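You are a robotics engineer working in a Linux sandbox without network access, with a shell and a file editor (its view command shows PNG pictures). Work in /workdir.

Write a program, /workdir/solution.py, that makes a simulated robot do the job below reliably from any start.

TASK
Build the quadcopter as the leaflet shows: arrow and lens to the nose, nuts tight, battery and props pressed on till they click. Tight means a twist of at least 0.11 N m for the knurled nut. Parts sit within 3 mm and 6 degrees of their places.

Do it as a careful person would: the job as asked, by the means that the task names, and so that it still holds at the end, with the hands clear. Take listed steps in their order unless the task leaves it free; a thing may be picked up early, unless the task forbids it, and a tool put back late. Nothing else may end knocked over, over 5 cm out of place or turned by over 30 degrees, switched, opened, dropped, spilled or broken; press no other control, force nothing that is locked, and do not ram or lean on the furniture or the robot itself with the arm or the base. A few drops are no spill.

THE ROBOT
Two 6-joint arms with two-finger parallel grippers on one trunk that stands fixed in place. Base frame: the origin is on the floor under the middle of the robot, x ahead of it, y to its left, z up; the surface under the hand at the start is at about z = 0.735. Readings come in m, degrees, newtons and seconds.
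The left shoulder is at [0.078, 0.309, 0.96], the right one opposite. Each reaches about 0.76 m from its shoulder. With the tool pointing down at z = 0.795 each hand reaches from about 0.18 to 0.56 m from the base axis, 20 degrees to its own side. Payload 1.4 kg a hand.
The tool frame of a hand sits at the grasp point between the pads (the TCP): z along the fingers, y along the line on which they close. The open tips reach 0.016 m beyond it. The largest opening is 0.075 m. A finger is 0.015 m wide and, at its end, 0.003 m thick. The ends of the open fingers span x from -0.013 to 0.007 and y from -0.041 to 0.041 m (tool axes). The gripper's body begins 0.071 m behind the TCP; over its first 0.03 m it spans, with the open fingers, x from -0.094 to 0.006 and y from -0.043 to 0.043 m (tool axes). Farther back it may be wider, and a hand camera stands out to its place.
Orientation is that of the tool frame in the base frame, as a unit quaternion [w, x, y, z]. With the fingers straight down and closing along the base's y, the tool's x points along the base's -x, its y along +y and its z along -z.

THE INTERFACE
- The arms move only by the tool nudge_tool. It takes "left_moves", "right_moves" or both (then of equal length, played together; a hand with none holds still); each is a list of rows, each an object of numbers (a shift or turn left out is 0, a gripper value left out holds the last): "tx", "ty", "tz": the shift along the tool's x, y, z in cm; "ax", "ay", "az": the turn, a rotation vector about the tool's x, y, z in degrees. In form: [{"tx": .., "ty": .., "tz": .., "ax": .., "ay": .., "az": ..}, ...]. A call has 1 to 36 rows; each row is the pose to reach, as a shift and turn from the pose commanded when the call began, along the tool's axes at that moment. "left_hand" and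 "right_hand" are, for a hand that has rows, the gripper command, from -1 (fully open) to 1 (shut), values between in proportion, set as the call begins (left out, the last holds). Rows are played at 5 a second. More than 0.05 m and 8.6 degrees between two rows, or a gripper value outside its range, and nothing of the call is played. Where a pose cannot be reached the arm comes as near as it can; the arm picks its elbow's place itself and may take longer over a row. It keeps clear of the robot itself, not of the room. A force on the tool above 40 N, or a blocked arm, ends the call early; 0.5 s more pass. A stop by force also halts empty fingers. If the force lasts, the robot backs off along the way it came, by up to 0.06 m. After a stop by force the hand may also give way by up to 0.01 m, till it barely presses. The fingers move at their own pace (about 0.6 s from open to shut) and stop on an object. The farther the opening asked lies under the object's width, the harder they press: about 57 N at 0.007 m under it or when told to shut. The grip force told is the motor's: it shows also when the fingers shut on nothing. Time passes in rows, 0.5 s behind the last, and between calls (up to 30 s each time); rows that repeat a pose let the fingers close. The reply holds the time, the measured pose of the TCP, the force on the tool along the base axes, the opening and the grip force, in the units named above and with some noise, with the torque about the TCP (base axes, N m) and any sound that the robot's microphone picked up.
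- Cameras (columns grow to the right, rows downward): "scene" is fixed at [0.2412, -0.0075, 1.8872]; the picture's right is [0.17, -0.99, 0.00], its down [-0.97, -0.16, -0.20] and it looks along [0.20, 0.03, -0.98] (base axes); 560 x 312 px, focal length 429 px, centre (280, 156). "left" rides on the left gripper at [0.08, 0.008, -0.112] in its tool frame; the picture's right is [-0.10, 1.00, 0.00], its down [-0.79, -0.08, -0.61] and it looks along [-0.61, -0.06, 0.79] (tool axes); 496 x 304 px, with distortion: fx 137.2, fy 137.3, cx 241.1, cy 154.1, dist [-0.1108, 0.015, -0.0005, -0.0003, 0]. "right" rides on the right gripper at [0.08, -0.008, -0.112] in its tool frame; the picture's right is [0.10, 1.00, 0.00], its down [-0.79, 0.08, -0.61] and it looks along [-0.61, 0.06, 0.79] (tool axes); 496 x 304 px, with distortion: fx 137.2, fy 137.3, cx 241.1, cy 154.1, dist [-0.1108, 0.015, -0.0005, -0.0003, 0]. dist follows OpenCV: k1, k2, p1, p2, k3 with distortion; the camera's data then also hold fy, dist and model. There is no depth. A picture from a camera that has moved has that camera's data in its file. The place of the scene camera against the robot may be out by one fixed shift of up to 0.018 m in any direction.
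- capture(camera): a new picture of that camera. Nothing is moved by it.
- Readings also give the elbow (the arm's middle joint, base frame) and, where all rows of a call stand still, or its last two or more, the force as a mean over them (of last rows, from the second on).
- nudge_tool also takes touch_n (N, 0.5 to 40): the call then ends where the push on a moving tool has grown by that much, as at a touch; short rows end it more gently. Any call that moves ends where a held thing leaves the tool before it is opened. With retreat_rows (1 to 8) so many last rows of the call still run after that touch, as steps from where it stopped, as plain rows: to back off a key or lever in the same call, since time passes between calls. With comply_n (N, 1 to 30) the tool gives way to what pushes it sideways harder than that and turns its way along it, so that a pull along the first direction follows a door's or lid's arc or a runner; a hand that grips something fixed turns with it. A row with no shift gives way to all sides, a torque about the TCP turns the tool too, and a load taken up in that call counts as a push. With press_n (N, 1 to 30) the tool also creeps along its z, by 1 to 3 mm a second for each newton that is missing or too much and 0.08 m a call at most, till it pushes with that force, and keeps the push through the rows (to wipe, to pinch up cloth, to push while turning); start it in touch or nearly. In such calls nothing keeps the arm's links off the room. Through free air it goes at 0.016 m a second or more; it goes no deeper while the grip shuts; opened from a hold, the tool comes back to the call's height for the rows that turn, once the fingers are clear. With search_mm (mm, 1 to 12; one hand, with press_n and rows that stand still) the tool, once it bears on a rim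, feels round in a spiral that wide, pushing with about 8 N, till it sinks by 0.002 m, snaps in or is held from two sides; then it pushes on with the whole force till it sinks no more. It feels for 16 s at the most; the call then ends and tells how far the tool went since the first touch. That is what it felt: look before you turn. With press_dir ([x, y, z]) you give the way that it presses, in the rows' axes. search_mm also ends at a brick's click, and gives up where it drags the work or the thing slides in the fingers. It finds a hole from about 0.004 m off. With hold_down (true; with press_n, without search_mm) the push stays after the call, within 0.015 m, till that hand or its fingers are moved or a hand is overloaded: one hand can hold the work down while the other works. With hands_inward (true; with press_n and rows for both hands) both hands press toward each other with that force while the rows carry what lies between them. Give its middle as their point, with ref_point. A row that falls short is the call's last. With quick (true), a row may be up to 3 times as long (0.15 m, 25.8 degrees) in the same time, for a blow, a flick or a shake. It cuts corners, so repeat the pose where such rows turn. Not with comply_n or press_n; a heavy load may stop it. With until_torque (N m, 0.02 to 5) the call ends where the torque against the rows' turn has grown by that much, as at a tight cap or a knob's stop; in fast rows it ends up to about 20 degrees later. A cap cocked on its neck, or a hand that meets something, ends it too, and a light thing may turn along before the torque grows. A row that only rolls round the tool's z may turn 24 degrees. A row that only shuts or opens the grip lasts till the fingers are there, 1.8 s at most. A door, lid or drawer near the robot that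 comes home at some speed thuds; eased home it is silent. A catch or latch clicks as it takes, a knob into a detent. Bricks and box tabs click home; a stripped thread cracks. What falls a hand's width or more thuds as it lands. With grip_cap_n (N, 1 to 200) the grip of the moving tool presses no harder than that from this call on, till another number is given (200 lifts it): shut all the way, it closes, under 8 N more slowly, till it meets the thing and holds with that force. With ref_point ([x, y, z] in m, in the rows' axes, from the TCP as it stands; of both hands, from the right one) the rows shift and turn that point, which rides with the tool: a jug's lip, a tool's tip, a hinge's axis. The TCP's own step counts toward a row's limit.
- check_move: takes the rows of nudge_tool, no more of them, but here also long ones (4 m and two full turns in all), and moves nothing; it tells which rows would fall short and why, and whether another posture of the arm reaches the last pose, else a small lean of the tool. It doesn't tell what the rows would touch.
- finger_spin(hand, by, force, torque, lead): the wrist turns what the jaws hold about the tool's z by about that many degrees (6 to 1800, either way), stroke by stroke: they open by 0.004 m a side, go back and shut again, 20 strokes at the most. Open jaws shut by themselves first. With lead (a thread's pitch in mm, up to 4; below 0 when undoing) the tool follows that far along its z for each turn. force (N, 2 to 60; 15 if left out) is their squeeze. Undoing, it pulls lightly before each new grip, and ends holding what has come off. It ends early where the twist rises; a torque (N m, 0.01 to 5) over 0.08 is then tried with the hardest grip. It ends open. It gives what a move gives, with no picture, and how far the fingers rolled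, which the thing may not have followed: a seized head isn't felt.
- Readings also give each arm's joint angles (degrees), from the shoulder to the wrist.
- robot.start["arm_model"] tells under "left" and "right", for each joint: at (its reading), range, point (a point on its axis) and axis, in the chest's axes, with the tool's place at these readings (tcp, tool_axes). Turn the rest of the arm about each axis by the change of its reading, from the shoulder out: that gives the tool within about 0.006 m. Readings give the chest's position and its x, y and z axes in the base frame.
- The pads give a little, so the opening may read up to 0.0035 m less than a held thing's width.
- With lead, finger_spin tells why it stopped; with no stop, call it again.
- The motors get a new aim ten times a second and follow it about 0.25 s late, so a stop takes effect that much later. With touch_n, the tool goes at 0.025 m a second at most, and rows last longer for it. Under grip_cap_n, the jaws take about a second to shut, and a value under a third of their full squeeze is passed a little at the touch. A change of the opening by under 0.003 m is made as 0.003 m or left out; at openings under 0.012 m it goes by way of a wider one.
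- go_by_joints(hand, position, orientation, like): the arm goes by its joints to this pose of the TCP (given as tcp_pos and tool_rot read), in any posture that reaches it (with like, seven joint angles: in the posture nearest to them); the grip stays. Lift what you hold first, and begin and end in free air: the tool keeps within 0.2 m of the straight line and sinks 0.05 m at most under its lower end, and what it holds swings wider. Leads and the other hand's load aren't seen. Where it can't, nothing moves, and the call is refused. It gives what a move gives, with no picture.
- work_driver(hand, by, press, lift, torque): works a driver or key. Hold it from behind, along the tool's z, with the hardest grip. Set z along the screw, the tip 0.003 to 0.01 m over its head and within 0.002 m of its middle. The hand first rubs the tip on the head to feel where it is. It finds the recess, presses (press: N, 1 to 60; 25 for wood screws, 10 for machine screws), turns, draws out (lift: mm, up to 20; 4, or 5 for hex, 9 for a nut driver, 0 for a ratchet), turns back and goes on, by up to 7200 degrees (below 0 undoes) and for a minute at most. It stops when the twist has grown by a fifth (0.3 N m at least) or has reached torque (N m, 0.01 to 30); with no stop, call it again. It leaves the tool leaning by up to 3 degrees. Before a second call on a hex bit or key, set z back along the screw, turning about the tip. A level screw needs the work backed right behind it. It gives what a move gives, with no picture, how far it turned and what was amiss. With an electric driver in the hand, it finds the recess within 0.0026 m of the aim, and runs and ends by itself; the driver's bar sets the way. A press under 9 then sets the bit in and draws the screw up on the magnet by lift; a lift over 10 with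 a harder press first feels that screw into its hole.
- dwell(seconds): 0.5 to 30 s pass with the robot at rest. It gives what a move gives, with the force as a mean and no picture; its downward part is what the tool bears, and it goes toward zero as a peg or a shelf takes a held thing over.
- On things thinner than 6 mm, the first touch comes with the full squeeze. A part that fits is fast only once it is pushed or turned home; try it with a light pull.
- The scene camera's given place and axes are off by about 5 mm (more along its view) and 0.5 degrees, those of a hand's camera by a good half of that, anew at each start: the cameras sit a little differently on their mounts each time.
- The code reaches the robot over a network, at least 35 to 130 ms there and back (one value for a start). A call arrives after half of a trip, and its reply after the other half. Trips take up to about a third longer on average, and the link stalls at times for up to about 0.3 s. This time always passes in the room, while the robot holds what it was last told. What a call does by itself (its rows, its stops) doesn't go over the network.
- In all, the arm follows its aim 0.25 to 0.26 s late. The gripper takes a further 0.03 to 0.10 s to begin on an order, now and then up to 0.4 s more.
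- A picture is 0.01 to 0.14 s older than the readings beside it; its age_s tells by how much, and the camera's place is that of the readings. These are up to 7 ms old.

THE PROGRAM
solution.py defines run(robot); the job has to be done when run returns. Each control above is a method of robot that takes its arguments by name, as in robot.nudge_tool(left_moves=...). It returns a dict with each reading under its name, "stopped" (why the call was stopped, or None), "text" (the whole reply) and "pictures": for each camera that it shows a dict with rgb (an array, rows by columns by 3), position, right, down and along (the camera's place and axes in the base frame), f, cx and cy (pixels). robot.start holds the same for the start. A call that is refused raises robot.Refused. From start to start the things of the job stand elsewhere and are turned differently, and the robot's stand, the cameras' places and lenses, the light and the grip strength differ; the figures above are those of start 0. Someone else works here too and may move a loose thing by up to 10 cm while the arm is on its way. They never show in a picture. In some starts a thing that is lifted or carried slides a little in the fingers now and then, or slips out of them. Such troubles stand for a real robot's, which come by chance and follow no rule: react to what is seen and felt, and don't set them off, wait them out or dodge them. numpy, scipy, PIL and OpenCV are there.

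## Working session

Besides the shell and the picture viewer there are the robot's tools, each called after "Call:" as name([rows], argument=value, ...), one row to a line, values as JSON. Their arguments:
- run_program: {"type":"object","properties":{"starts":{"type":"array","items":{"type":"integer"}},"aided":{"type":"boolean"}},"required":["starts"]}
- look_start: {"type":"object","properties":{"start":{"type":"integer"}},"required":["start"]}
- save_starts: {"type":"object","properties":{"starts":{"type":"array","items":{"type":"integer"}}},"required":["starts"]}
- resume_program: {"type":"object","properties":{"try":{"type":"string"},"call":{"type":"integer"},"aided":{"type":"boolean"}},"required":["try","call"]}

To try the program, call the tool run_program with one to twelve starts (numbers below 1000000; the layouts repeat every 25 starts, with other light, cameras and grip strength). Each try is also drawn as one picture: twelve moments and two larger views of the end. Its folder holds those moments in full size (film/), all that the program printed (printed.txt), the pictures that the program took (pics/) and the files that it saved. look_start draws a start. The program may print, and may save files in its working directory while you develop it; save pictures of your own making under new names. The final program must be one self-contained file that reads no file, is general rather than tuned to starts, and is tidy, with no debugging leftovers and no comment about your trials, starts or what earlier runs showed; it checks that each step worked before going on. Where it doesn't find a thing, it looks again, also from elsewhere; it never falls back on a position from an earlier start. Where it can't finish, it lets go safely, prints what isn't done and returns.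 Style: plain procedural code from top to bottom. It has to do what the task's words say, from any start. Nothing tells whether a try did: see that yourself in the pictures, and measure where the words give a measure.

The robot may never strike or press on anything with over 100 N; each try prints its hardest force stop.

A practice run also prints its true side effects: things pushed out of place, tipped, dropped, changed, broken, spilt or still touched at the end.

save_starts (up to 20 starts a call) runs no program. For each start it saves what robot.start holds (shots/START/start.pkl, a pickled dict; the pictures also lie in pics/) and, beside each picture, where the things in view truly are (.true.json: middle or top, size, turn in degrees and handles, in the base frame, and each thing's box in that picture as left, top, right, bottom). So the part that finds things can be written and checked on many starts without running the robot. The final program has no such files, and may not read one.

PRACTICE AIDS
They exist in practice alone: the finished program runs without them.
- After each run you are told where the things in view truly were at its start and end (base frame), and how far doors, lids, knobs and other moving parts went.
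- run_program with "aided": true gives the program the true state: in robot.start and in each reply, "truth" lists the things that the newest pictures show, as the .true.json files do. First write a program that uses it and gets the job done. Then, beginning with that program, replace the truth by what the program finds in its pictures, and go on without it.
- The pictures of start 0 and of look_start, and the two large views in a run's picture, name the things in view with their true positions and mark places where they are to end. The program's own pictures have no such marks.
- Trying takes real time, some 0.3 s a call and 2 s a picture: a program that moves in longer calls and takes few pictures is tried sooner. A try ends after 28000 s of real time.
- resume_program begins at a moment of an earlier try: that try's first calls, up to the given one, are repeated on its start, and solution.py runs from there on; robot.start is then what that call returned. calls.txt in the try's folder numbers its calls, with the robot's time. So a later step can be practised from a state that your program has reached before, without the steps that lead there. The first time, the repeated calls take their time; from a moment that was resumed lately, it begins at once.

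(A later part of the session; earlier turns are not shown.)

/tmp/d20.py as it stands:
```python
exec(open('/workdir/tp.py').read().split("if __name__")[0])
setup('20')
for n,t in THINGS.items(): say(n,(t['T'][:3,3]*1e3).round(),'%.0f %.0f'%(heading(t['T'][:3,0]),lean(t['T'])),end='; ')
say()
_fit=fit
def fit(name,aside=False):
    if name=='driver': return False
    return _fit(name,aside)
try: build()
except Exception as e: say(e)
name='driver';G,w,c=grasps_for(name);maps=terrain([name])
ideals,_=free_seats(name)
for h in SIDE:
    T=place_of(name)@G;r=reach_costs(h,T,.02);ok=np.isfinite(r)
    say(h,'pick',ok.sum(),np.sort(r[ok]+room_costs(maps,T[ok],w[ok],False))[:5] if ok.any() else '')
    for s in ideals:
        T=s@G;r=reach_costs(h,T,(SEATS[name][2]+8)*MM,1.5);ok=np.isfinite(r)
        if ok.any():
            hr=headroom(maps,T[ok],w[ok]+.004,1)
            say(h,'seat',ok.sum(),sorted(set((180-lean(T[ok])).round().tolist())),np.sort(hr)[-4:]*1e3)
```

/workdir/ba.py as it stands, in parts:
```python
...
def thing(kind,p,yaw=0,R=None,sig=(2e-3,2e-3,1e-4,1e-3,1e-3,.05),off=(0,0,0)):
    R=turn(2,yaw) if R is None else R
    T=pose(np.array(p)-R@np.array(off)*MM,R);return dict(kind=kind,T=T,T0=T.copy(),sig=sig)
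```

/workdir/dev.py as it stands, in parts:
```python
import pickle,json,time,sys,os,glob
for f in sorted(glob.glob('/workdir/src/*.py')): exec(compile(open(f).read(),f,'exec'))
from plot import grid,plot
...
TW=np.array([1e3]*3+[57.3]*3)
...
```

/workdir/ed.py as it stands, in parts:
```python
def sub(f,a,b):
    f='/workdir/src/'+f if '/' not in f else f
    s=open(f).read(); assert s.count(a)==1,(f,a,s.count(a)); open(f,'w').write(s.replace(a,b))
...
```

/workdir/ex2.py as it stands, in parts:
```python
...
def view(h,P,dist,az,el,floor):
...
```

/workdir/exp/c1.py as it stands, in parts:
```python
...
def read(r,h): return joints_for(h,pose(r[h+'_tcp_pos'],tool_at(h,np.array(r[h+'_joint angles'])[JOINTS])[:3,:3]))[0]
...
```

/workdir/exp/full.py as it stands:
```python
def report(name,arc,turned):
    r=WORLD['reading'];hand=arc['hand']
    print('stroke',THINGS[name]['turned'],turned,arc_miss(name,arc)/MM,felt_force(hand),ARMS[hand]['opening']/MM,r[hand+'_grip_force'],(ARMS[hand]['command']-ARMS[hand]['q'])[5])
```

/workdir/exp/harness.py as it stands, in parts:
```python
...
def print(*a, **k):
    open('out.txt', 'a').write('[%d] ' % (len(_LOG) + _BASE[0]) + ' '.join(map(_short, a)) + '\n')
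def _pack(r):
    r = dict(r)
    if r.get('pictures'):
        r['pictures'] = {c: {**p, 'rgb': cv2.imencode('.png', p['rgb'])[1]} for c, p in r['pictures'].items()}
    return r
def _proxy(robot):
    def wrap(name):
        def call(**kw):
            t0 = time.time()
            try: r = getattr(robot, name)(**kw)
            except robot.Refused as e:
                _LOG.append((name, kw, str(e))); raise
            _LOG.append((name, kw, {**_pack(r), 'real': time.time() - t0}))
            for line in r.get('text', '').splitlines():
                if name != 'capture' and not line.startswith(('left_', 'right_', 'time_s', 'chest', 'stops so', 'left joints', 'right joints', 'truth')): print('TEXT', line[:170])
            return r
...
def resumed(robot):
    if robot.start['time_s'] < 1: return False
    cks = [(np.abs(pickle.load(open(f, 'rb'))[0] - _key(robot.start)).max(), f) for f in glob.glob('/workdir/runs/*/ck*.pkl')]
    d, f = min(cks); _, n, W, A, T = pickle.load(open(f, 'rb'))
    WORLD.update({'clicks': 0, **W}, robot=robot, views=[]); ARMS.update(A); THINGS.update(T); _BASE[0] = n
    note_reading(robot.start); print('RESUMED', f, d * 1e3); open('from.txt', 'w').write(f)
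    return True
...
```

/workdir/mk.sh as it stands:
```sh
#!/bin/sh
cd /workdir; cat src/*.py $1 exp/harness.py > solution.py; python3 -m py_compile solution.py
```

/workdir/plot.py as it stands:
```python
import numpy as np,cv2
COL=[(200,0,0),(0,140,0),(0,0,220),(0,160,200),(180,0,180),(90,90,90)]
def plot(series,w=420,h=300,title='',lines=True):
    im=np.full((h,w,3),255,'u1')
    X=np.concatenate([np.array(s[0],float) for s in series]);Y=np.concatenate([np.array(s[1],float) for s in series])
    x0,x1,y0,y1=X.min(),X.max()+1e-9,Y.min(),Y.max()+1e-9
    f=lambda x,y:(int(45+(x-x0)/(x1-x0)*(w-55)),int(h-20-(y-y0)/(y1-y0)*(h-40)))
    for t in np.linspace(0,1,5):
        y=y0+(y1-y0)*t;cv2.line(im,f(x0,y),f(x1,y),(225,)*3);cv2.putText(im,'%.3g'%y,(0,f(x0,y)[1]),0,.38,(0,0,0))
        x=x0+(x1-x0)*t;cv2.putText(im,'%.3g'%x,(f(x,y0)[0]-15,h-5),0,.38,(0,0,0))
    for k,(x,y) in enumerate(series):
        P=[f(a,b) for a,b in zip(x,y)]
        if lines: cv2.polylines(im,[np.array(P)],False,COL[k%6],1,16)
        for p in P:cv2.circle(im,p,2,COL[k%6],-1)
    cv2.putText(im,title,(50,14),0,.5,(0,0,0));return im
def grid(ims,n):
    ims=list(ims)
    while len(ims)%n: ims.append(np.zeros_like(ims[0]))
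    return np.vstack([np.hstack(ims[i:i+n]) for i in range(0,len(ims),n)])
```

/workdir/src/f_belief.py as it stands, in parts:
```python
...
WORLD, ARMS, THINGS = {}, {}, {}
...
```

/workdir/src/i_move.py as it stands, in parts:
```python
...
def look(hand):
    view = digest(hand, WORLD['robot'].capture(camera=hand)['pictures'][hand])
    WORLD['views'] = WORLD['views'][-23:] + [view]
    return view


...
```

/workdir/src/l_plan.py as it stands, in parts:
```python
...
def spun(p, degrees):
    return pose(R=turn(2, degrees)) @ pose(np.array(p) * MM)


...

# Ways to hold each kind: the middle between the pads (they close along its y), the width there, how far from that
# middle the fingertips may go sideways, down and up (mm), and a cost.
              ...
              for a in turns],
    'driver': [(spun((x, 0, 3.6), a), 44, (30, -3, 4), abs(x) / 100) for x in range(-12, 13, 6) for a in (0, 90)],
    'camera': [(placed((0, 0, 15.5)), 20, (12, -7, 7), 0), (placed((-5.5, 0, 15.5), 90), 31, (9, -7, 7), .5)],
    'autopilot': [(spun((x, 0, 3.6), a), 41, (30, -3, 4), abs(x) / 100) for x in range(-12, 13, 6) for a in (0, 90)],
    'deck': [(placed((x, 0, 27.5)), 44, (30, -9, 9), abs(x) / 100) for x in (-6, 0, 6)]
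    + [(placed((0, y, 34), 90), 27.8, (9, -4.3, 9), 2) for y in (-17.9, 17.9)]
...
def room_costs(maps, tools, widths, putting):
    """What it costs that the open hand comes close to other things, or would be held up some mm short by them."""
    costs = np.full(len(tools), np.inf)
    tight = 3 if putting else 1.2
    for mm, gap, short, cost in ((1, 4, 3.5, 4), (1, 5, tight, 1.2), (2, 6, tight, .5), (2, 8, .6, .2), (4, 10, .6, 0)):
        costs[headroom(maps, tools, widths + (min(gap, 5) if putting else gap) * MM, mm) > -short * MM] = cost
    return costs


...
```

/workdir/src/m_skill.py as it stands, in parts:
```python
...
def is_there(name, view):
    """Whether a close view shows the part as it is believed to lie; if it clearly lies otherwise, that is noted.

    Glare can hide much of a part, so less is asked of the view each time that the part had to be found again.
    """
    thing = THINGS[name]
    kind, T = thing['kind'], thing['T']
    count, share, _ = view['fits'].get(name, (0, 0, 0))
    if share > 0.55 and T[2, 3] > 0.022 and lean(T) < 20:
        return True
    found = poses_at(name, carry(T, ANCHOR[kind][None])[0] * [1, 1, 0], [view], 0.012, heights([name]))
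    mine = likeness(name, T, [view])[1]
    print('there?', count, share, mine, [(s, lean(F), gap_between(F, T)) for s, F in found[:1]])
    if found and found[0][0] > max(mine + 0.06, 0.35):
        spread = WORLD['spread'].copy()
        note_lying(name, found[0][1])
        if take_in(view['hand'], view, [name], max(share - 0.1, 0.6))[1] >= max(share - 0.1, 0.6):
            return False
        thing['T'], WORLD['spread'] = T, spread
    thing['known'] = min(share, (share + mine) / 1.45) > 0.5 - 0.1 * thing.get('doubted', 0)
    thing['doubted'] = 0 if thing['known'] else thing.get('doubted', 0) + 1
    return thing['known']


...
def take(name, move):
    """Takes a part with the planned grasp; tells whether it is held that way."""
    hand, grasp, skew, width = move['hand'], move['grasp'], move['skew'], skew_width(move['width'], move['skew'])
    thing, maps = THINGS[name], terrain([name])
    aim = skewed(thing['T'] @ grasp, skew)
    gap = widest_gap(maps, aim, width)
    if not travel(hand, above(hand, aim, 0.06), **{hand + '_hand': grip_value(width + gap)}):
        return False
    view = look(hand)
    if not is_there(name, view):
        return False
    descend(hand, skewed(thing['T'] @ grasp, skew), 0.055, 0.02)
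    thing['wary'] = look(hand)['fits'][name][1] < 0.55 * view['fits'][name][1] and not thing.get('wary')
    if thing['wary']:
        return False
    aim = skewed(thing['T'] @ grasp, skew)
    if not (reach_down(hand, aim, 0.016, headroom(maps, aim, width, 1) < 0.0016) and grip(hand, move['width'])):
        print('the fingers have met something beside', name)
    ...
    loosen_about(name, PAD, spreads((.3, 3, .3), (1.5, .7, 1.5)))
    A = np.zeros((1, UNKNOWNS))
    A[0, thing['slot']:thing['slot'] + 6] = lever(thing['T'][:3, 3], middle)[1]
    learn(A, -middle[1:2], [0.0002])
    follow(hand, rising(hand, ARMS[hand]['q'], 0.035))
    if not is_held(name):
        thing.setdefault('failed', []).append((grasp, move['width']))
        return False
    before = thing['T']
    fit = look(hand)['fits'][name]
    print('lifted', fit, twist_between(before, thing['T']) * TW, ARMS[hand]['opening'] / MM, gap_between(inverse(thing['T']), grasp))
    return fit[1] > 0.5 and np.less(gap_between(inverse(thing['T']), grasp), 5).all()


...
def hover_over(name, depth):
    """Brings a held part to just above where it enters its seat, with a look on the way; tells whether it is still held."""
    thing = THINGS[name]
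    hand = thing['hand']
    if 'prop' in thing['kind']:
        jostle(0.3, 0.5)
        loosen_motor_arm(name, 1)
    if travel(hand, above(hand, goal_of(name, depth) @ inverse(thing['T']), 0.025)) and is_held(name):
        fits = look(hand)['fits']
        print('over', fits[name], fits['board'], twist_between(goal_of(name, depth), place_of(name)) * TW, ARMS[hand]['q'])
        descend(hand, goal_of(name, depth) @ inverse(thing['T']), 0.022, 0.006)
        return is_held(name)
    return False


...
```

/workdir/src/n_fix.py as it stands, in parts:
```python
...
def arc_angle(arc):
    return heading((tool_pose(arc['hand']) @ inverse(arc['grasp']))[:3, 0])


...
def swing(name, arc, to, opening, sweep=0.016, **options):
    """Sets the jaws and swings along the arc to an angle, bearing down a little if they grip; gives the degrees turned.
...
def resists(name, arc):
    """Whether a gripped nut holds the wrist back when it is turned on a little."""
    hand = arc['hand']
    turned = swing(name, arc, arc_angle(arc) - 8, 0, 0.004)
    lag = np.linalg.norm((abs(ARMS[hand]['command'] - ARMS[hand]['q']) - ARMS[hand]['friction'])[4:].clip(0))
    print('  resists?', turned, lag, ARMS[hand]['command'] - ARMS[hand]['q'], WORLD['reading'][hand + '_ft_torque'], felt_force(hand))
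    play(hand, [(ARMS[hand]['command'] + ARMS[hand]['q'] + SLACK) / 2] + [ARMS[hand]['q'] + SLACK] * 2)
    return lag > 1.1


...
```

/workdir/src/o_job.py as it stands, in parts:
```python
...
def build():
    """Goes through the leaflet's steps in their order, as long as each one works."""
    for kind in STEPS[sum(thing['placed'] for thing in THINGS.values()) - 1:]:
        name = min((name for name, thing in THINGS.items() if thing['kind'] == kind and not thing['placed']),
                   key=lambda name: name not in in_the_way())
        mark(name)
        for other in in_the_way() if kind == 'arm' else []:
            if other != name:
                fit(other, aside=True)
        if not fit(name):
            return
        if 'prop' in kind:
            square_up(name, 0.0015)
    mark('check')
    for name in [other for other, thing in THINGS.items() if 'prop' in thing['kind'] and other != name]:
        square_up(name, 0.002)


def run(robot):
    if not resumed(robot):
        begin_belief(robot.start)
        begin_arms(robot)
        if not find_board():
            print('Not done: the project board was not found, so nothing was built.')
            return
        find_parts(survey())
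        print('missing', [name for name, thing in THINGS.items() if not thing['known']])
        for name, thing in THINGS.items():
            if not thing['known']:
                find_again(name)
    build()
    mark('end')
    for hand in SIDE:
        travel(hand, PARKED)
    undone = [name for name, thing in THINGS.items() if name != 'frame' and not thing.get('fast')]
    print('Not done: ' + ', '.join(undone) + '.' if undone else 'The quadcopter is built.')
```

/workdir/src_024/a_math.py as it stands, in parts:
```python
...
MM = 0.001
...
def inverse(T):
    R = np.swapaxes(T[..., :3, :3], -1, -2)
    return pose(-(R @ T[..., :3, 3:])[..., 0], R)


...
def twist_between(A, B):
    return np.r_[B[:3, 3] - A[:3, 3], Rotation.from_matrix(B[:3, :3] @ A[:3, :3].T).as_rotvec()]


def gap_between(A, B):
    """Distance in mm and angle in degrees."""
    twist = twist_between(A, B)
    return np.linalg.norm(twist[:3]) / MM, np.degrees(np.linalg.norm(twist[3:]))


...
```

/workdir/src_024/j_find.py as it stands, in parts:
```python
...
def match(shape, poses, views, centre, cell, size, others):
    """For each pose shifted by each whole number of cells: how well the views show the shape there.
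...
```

```bash
cd /workdir; cat > /tmp/e3.py <<'E'
exec(open('/workdir/ed.py').read())
sub('l_plan.py',"""    for mm, gap, short, cost in ((1, 4, 3.5, 4), (1, 5, tight, 1.2), (2, 6, tight, .5), (2, 8, .6, .2), (4, 10, .6, 0)):
""","""    levels = [(1, 4, 3.5, 4), (1, 5, tight, 1.2), (2, 6, tight, .5), (2, 8, .6, .2), (4, 10, .6, 0)]
    for mm, gap, short, cost in [(1, 4, 9, 12), (1, 4, 6, 8)] * putting + levels:
""")
sub('l_plan.py',"""    'driver': [(spun((x, 0, 3.6), a), 44, (30, -3, 4), abs(x) / 100) for x in range(-12, 13, 6) for a in (0, 90)],
""","""    'driver': circuit_holds(44),
""")
sub('l_plan.py',"""    'autopilot': [(spun((x, 0, 3.6), a), 41, (30, -3, 4), abs(x) / 100) for x in range(-12, 13, 6) for a in (0, 90)],
""","""    'autopilot': circuit_holds(41),
""")
sub('l_plan.py',"""# Ways to hold each kind""","""def circuit_holds(width):
    return [(spun((x, 0, 3.6), a), width, (30, -3, 4), abs(x) / 100 + (abs(x) > 12))
            for x in (-15, -12, -6, 0, 6, 12, 15) for a in (0, 90)]


# Ways to hold each kind""")
E
python3 /tmp/e3.py; ./mk.sh exp/full.py; python3 /tmp/d20.py | tail -n +2 | uniq; python3 tp.py 20;  cat /tmp/tp1.txt | tail -n +5; cat /tmp/tp2.txt | tail -n +5
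```

```text
left pick 184 [0.11 0.11 0.12 0.12 0.12]
left seat 17 [45.0, 50.0, 55.0] [-12.91 -11.59  -7.77  -7.77]
right pick 170 [0.14 0.14 0.14 0.15 0.15]
right seat 24 [40.0, 45.0, 50.0, 55.0] [-7.77 -7.77 -4.17 -1.35]
20 [ 0.63 -0.02] 61 s bat:6.9R50>50_ arm1:7.7L40>40m arm1:4.4L50>50 arm2:6.0L15>15_ arm2:4.6R50>50 arm3:2.0L40>40 arm4:5.1L25>25m arm4:2.1R35>35 cla:2.6R45>45 dri:5.7R45>45 cam:3.9L45>45_ cam:1.9R40>40 aut:5.2L40>40_ aut:3.3R50>50 dec:2.7R50>50 nut1:2.2R45>45 [r90/50] nut2:2.3L45>45 [l90/50] nut3:2.5R55>55 [r65/55] nut4:2.7R60>60 [l65/55] bat:4.4R45>45 gre1:8.2R15>15_ gre1:7.0L55>55 ora1:9.9R6>59_ ora1:6.2R55>55 gre2:4.4R28>62_ gre2:1.8R20>20 ora2:3.2R5>5_ ora2:2.0L25>25
10 [ 0.47 -0.13] 124 s dec:2.5R10>10_ nut2:2.4R0>0_ nut4:2.5R15>15_ arm1:1.9R15>15 arm2:1.6R35>35 arm3:1.4L25>25 arm4:2.2R50>50 cla:1.2R14>15 dri:2.9L40>40 cam:1.8L35>35 aut:2.0R35>35 dec:1.3R15>15 nut1:1.4R10>10 [r220/10] nut2:1.3R20>20 [r215/10] nut3:1.2R5>5 [r230/0] nut4:1.2R15>15 [r220/5] bat:1.5R15>15 gre1:5.1R28>48_ gre1:2.8R35>35 ora1:5.5R11>54_ ora1:2.1R25>25 gre2:5.6R20>29_ gre2:3.5L50>40_ gre2:1.2R5>5 **LOST orange prop 2**
1 [ 0.52 -0.02] 95 s nut4:2.7L15>15_ arm1:4.8L25>25m arm1:1.9R40>40 arm2:3.1L40>40 arm3:2.4L5>5_ arm3:1.3R15>15 arm4:1.4L20>20 cla:2.0R25>25 dri:1.6R25>25 cam:2.2L30>30 aut:1.9L40>40 dec:1.5R35>35 nut1:1.6R30>30 [r125/35] nut2:1.7R40>40 [r105/40] nut3:1.3R20>20 [r220/10] nut4:1.4L30>30 [l125/25] bat:2.4R30>30 gre1:5.8L41>36_ gre1:3.5L35>35 ora1:6.6R3>59_ ora1:3.0R30>30 gre2:4.5R11>54_ gre2:1.2R5>5 ora2:5.3R19>19_ ora2:3.4L50>40_ ora2:1.3L10>10
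```

```bash
cd /workdir; grep -n "print(" src/*.py | cut -c1-150; timeout 300 python3 ideal.py runs/024_start116/ck811.pkl | cut -c1-150 | awk 'NR<14 || /SQUARE|Trace|Error|done|built|MARK/' | head -50
```

```text
src/g_see.py:143:        print(name, 'has slid in the fingers')
src/g_see.py:160:            print('the frame has moved', stayed, moved, twist_between(np.eye(4), THINGS['frame']['T']) * TW)
src/i_move.py:27:        print('could not set the command anew:', refusal)
src/i_move.py:49:            print('cut short:', reply['stopped'] or 'out of reach')
src/i_move.py:81:        print('the arm is not where it was sent')
src/m_skill.py:59:    print('there?', count, share, mine, [(s, lean(F), gap_between(F, T)) for s, F in found[:1]])
src/m_skill.py:75:        print(name, 'is not between the fingers')
src/m_skill.py:86:        print('down', miss * TW, felt_force(hand), ARMS[hand]['q'])
src/m_skill.py:106:        print('the fingers are hemmed in')
src/m_skill.py:128:        print('the fingers have met something beside', name)
src/m_skill.py:147:    print('lifted', fit, twist_between(before, thing['T']) * TW, ARMS[hand]['opening'] / MM, gap_between(inverse(thing['T']), grasp
src/m_skill.py:211:    print('  tuned', i, worth[3:], twist_between(top, place_of(name)) * TW)
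src/m_skill.py:232:        print('   down', twist_between(goal, place_of(name)) * TW, felt_force(hand))
src/m_skill.py:260:        print('over', fits[name], fits['board'], twist_between(goal_of(name, depth), place_of(name)) * TW, ARMS[hand]['q'])
src/m_skill.py:295:        print('    rub', reached / MM * side, (place_of(name) - top)[:3, 3] @ unit(onward) / MM, height_over(name, top) / MM, drag,
src/m_skill.py:306:        print(' seen', view['fits'][name], view['fits']['board'], offset)
src/m_skill.py:315:                print('  dipped', twist_between(top, place_of(name)) * TW, felt_force(hand))
src/m_skill.py:317:            print('something else is in the way')
src/n_fix.py:17:        print('  pressed', force, steady, miss * TW, felt_force(hand), arm['opening'] / MM)
src/n_fix.py:96:        print('round', hand, arc['start'] - arc['end'], 180 - lean(aim), -miss / MM, fits['board'], ARMS[hand]['q'])
src/n_fix.py:109:    print('  resists?', turned, lag, ARMS[hand]['command'] - ARMS[hand]['q'], WORLD['reading'][hand + '_ft_torque'], felt_force(hand)
src/n_fix.py:139:        print('  back', miss / MM)
src/n_fix.py:198:        print('  square', name, miss / MM, 'frame', turned, 'force', force, tool_pose(hand)[:3, 3] / MM)
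src/n_fix.py:219:        print('SQUARE', name, off_square(name)[1] / MM, 'frame', heading(THINGS['frame']['T'][:3, 0]), 'room', room / MM)
src/o_job.py:9:    print('seated?', count, share, miss * TW)
src/o_job.py:61:            print('NOPLAN', name, thing['hand'])
src/o_job.py:69:        print('PLAN', name, move['hand'], move['seat'] is not None and move['seat'][:2, 3] / MM, move['steps'] + move['skew'] * 100, m
src/o_job.py:137:            print('Not done: the project board was not found, so nothing was built.')
src/o_job.py:140:        print('missing', [name for name, thing in THINGS.items() if not thing['known']])
src/o_job.py:149:    print('Not done: ' + ', '.join(undone) + '.' if undone else 'The quadcopter is built.')
Traceback (most recent call last):
  File "<string>", line 2512, in run
  File "<string>", line 2454, in run
  File "<string>", line 2439, in build
  File "<string>", line 2294, in square_up
KeyError: 'hold'

[0] MARK orange prop 2 t=1963 real=0
[0] PLAN orange prop 2 right False 2 3.4 14.4 28 48
[3] down (-0.71 0.27 1.9 0.02 0.08 0.08) (0.00 0.00 0.00) (-16.9 44 111 51 72 43)
[6] lifted (50 0.90 0) (0.00 0.00 0.00 0.00 0.00 0.00) 15.0 (2.0 0.10)
[11] PLAN orange prop 2 left (-95 95) 1 1.2 14.4 0.00 0.48
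[16] down (0.02 0.06 2.0 0.03 -0.01 0.02) (0.00 0.00 0.00) (19.0 48 88 43 88 -2.4)
[30] SQUARE orange prop 2 -1.8 frame -1.9 room 23
[58] SQUARE orange prop 2 -1.8 frame -1.9 room 23
[86] SQUARE orange prop 2 -1.8 frame -1.9 room 23
[114] SQUARE orange prop 2 -1.8 frame -1.9 room 23
[114] MARK check t=2181 real=16
[114] Traceback (most recent call last):
KeyError: 'hold'
```

```bash
cd /workdir; cat > /tmp/e4.py <<'E'
exec(open('/workdir/ed.py').read())
import re,glob
for f in glob.glob('/workdir/src/*.py'):
    s=open(f).read()
    s=re.sub(r"\bprint\((?!'Not done|'could not set)",'dbg(',s);open(f,'w').write(s)
sub('i_move.py',"print('could not set the command anew:', refusal)","print(f'The {hand} arm would not take its measured pose as a command: {refusal}')")
sub('m_skill.py',"""    before = thing['T']
    fit = look(hand)['fits'][name]
    dbg('lifted', fit, twist_between(before, thing['T']) * TW, ARMS[hand]['opening'] / MM, gap_between(inverse(thing['T']), grasp))
    return fit[1] > 0.5 and""","""    share = look(hand)['fits'][name][1]
    dbg('lifted', WORLD['views'][-1]['fits'][name], ARMS[hand]['opening'] / MM, gap_between(inverse(thing['T']), grasp))
    return share > 0.5 and""")
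sub('m_skill.py',"""        fits = look(hand)['fits']
        dbg('over', fits[name], fits['board'],""","""        look(hand)
        dbg('over', WORLD['views'][-1]['fits'][name], WORLD['views'][-1]['fits']['board'],""")
sub('n_fix.py',"        fits = look(hand)['fits']\n","        look(hand)\n")
sub('n_fix.py',"-miss / MM, fits['board'],","-miss / MM, WORLD['views'][-1]['fits']['board'],")
sub('n_fix.py',"    turned = swing(name, arc, arc_angle(arc) - 8, 0, 0.004)\n","    swing(name, arc, arc_angle(arc) - 8, 0, 0.004)\n")
sub('n_fix.py',"dbg('  resists?', turned, lag,","dbg('  resists?', lag,")
sub('m_skill.py',"""    count, share, _ = view['fits'].get(name, (0, 0, 0))""","""    share = view['fits'].get(name, (0, 0, 0))[1]""")
sub('m_skill.py',"dbg('there?', count, share,","dbg('there?', view['fits'].get(name, (0,))[0], share,")
sub('o_job.py',"""    count, share, _ = view['fits'].get(name, (0, 0, 0))""","""    share = view['fits'].get(name, (0, 0, 0))[1]""")
sub('o_job.py',"dbg('seated?', count, share,","dbg('seated?', view['fits'].get(name, (0,))[0], share,")
sub('/workdir/exp/harness.py',"def _pack(r):","dbg = lambda *a: print(*a)\ndef _pack(r):")
sub('/workdir/exp/harness.py',"            t0 = time.time()\n","            t0 = time.time()\n            if t0 - _T0 > 9300: raise RuntimeError('real-time cap of the practice harness')\n")
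E
python3 /tmp/e4.py; cat > final.py <<'E'
# builds the finished program: src without the development lines
import glob,re,sys
out=[];dedent=False
for line in ''.join(open(f).read() for f in sorted(glob.glob('/workdir/src/*.py'))).splitlines(True):
    if re.match(r'\s*(dbg|report|mark)\(',line): continue
    if line.strip()=='if not resumed(robot):': dedent=True;continue
    if dedent:
        if line.startswith('        '): line=line[4:]
        else: dedent=False
    out.append(line)
s=''.join(out).replace("STEPS[sum(thing['placed'] for thing in THINGS.values()) - 1:]","STEPS")
compile(s,'final','exec');open(sys.argv[1] if len(sys.argv)>1 else '/workdir/final_solution.py','w').write(s)
E
python3 final.py; python3 -m pyflakes final_solution.py 2>&1 | head; grep -n "TW\b" final_solution.py; wc final_solution.py; ./mk.sh exp/full.py; head -12 dev.py | cut -c1-200; cat /tmp/tp1.txt | tail -n +6; cat /tmp/tp2.txt | tail -n +6
```

```text
python3.13: No module named pyflakes
import pickle,json,time,sys,os,glob
for f in sorted(glob.glob('/workdir/src/*.py')): exec(compile(open(f).read(),f,'exec'))
from plot import grid,plot
np.set_printoptions(precision=2,suppress=True,linewidth=200)
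def show(fn,im): cv2.imwrite(fn,np.ascontiguousarray(im[:,:,::-1]))
def zoom(view,P,size,n=480,pts=(),g=.6):
    P=np.array(P,float);C=view['T'][:3,3];a=unit(P-C);r=unit(np.cross(a,[1e-3,0,1]));d=np.cross(a,r);s=size/n
    u,v=np.meshgrid(np.arange(n)-n/2,np.arange(n)-n/2)
    uv=project(view,P+u[...,None]*r*s+v[...,None]*d*s).astype('f4')
    im=(255*np.clip(cv2.remap(view['image'],uv[...,0],uv[...,1],cv2.INTER_CUBIC)*.7,0,1)**g).astype('u1')
    for px,col in pts:
        if not len(px): continueTraceback (most recent call last):
  File "/workdir/final.py", line 12, in <module>
    compile(s,'final','exec');open(sys.argv[1] if len(sys.argv)>1 else '/workdir/final_solution.py','w').write(s)
    ~~~~~~~^^^^^^^^^^^^^^^^^^
  File "final", line 2352
    180 - lean(place_of(name) @ move['grasp']), 180 - lean(move['to'] @ move['grasp']))
IndentationError: unexpected indent
grep: final_solution.py: No such file or directory
wc: final_solution.py: No such file or directory
```

```bash
cd /workdir; sed -i '2a dbg=lambda *a: print(*a)' dev.py; cat > final.py <<'E'
# builds the finished program: src without the development lines
import glob,re,sys,ast
src=''.join(open(f).read() for f in sorted(glob.glob('/workdir/src/*.py')))
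drop=set()
for n in ast.walk(ast.parse(src)):
    if isinstance(n,ast.Expr) and isinstance(n.value,ast.Call) and getattr(n.value.func,'id','') in('dbg','report','mark'): drop|=set(range(n.lineno-1,n.end_lineno))
out=[];dedent=False
for i,line in enumerate(src.splitlines(True)):
    if i in drop: continue
    if line.strip()=='if not resumed(robot):': dedent=True;continue
    if dedent:
        if line.startswith('        '): line=line[4:]
        else: dedent=False
    out.append(line)
s=''.join(out).replace("STEPS[sum(thing['placed'] for thing in THINGS.values()) - 1:]","STEPS")
compile(s,'final','exec');open(sys.argv[1] if len(sys.argv)>1 else '/workdir/final_solution.py','w').write(s)
E
python3 final.py; grep -n "TW\b" final_solution.py; wc final_solution.py; ps aux | grep tp.py | head; cat /tmp/tp1.txt | tail -n +6; cat /tmp/tp2.txt | tail -n +6
```

```text
  2425  15640 117011 final_solution.py
agent     9779  0.0  0.0   4320  2636 ?        S    11:34   0:00 grep tp.py
11 [ 0.45 -0.02] 100 s dri:2.4L6>5_ gre2:6.3R16>49_ arm1:1.6L35>35 arm2:2.0L10>10 arm3:1.3L10>10 arm4:2.0L5>5 cla:1.5L20>20 dri:1.3R20>20 cam:1.3L15>15 aut:1.4L25>25 dec:1.3R25>25 nut1:1.3R25>25 [r220/10] nut2:1.4L25>25 [l170/15] nut3:1.2L15>15 [r220/10] nut4:1.2R0>0 [r225/5] bat:1.7R15>15 gre1:5.9R45>31_ gre1:2.3L25>25 ora1:2.1R15>15 gre2:1.1R0>0 ora2:3.5R24>51_ ora2:1.1L0>0
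```

```bash
cd /workdir; for i in $(seq 55); do pgrep -f tp.py >/dev/null || break; sleep 10; done; cat /tmp/tp1.txt /tmp/tp2.txt | python3 -c "
import sys,re
for l in sys.stdin:
    w=l.split();big=[x for x in w if '**' in x or '<' in x or (re.search(r':(\d+\.\d)',x) and float(re.search(r':(\d+\.\d)',x)[1])>7)]
    print(w[0],len([x for x in w if ':' in x]),big)
"
```

```text
20 9 ['arm1:7.7L40>40m', '**NONE', 'driver**', '**LOST', 'driver**']
17 28 ['gre1:7.1R41>36_']
8 31 []
9 27 ['<skew25>']
10 24 ['**LOST', '2**']
11 22 []
12 28 []
13 26 []
14 26 []
15 27 ['arm3:7.5L4>3m']
16 21 []
21 28 ['arm2:8.6L49>50_', 'gre1:9.3R31>30_', 'gre1:7.5L62>62']
3 30 []
4 28 ['ora1:10.8R22>53_']
0 26 ['arm3:7.4L9>9m']
1 26 []
2 22 []
5 22 []
6 8 ['**LOST', 'driver**']
7 26 ['<skew25>', '**LOST', '2**']
```

```bash
cd /workdir; ./mk.sh exp/full.py; rm -rf src_025; cp -r src src_025
```

```text
(no output)
```

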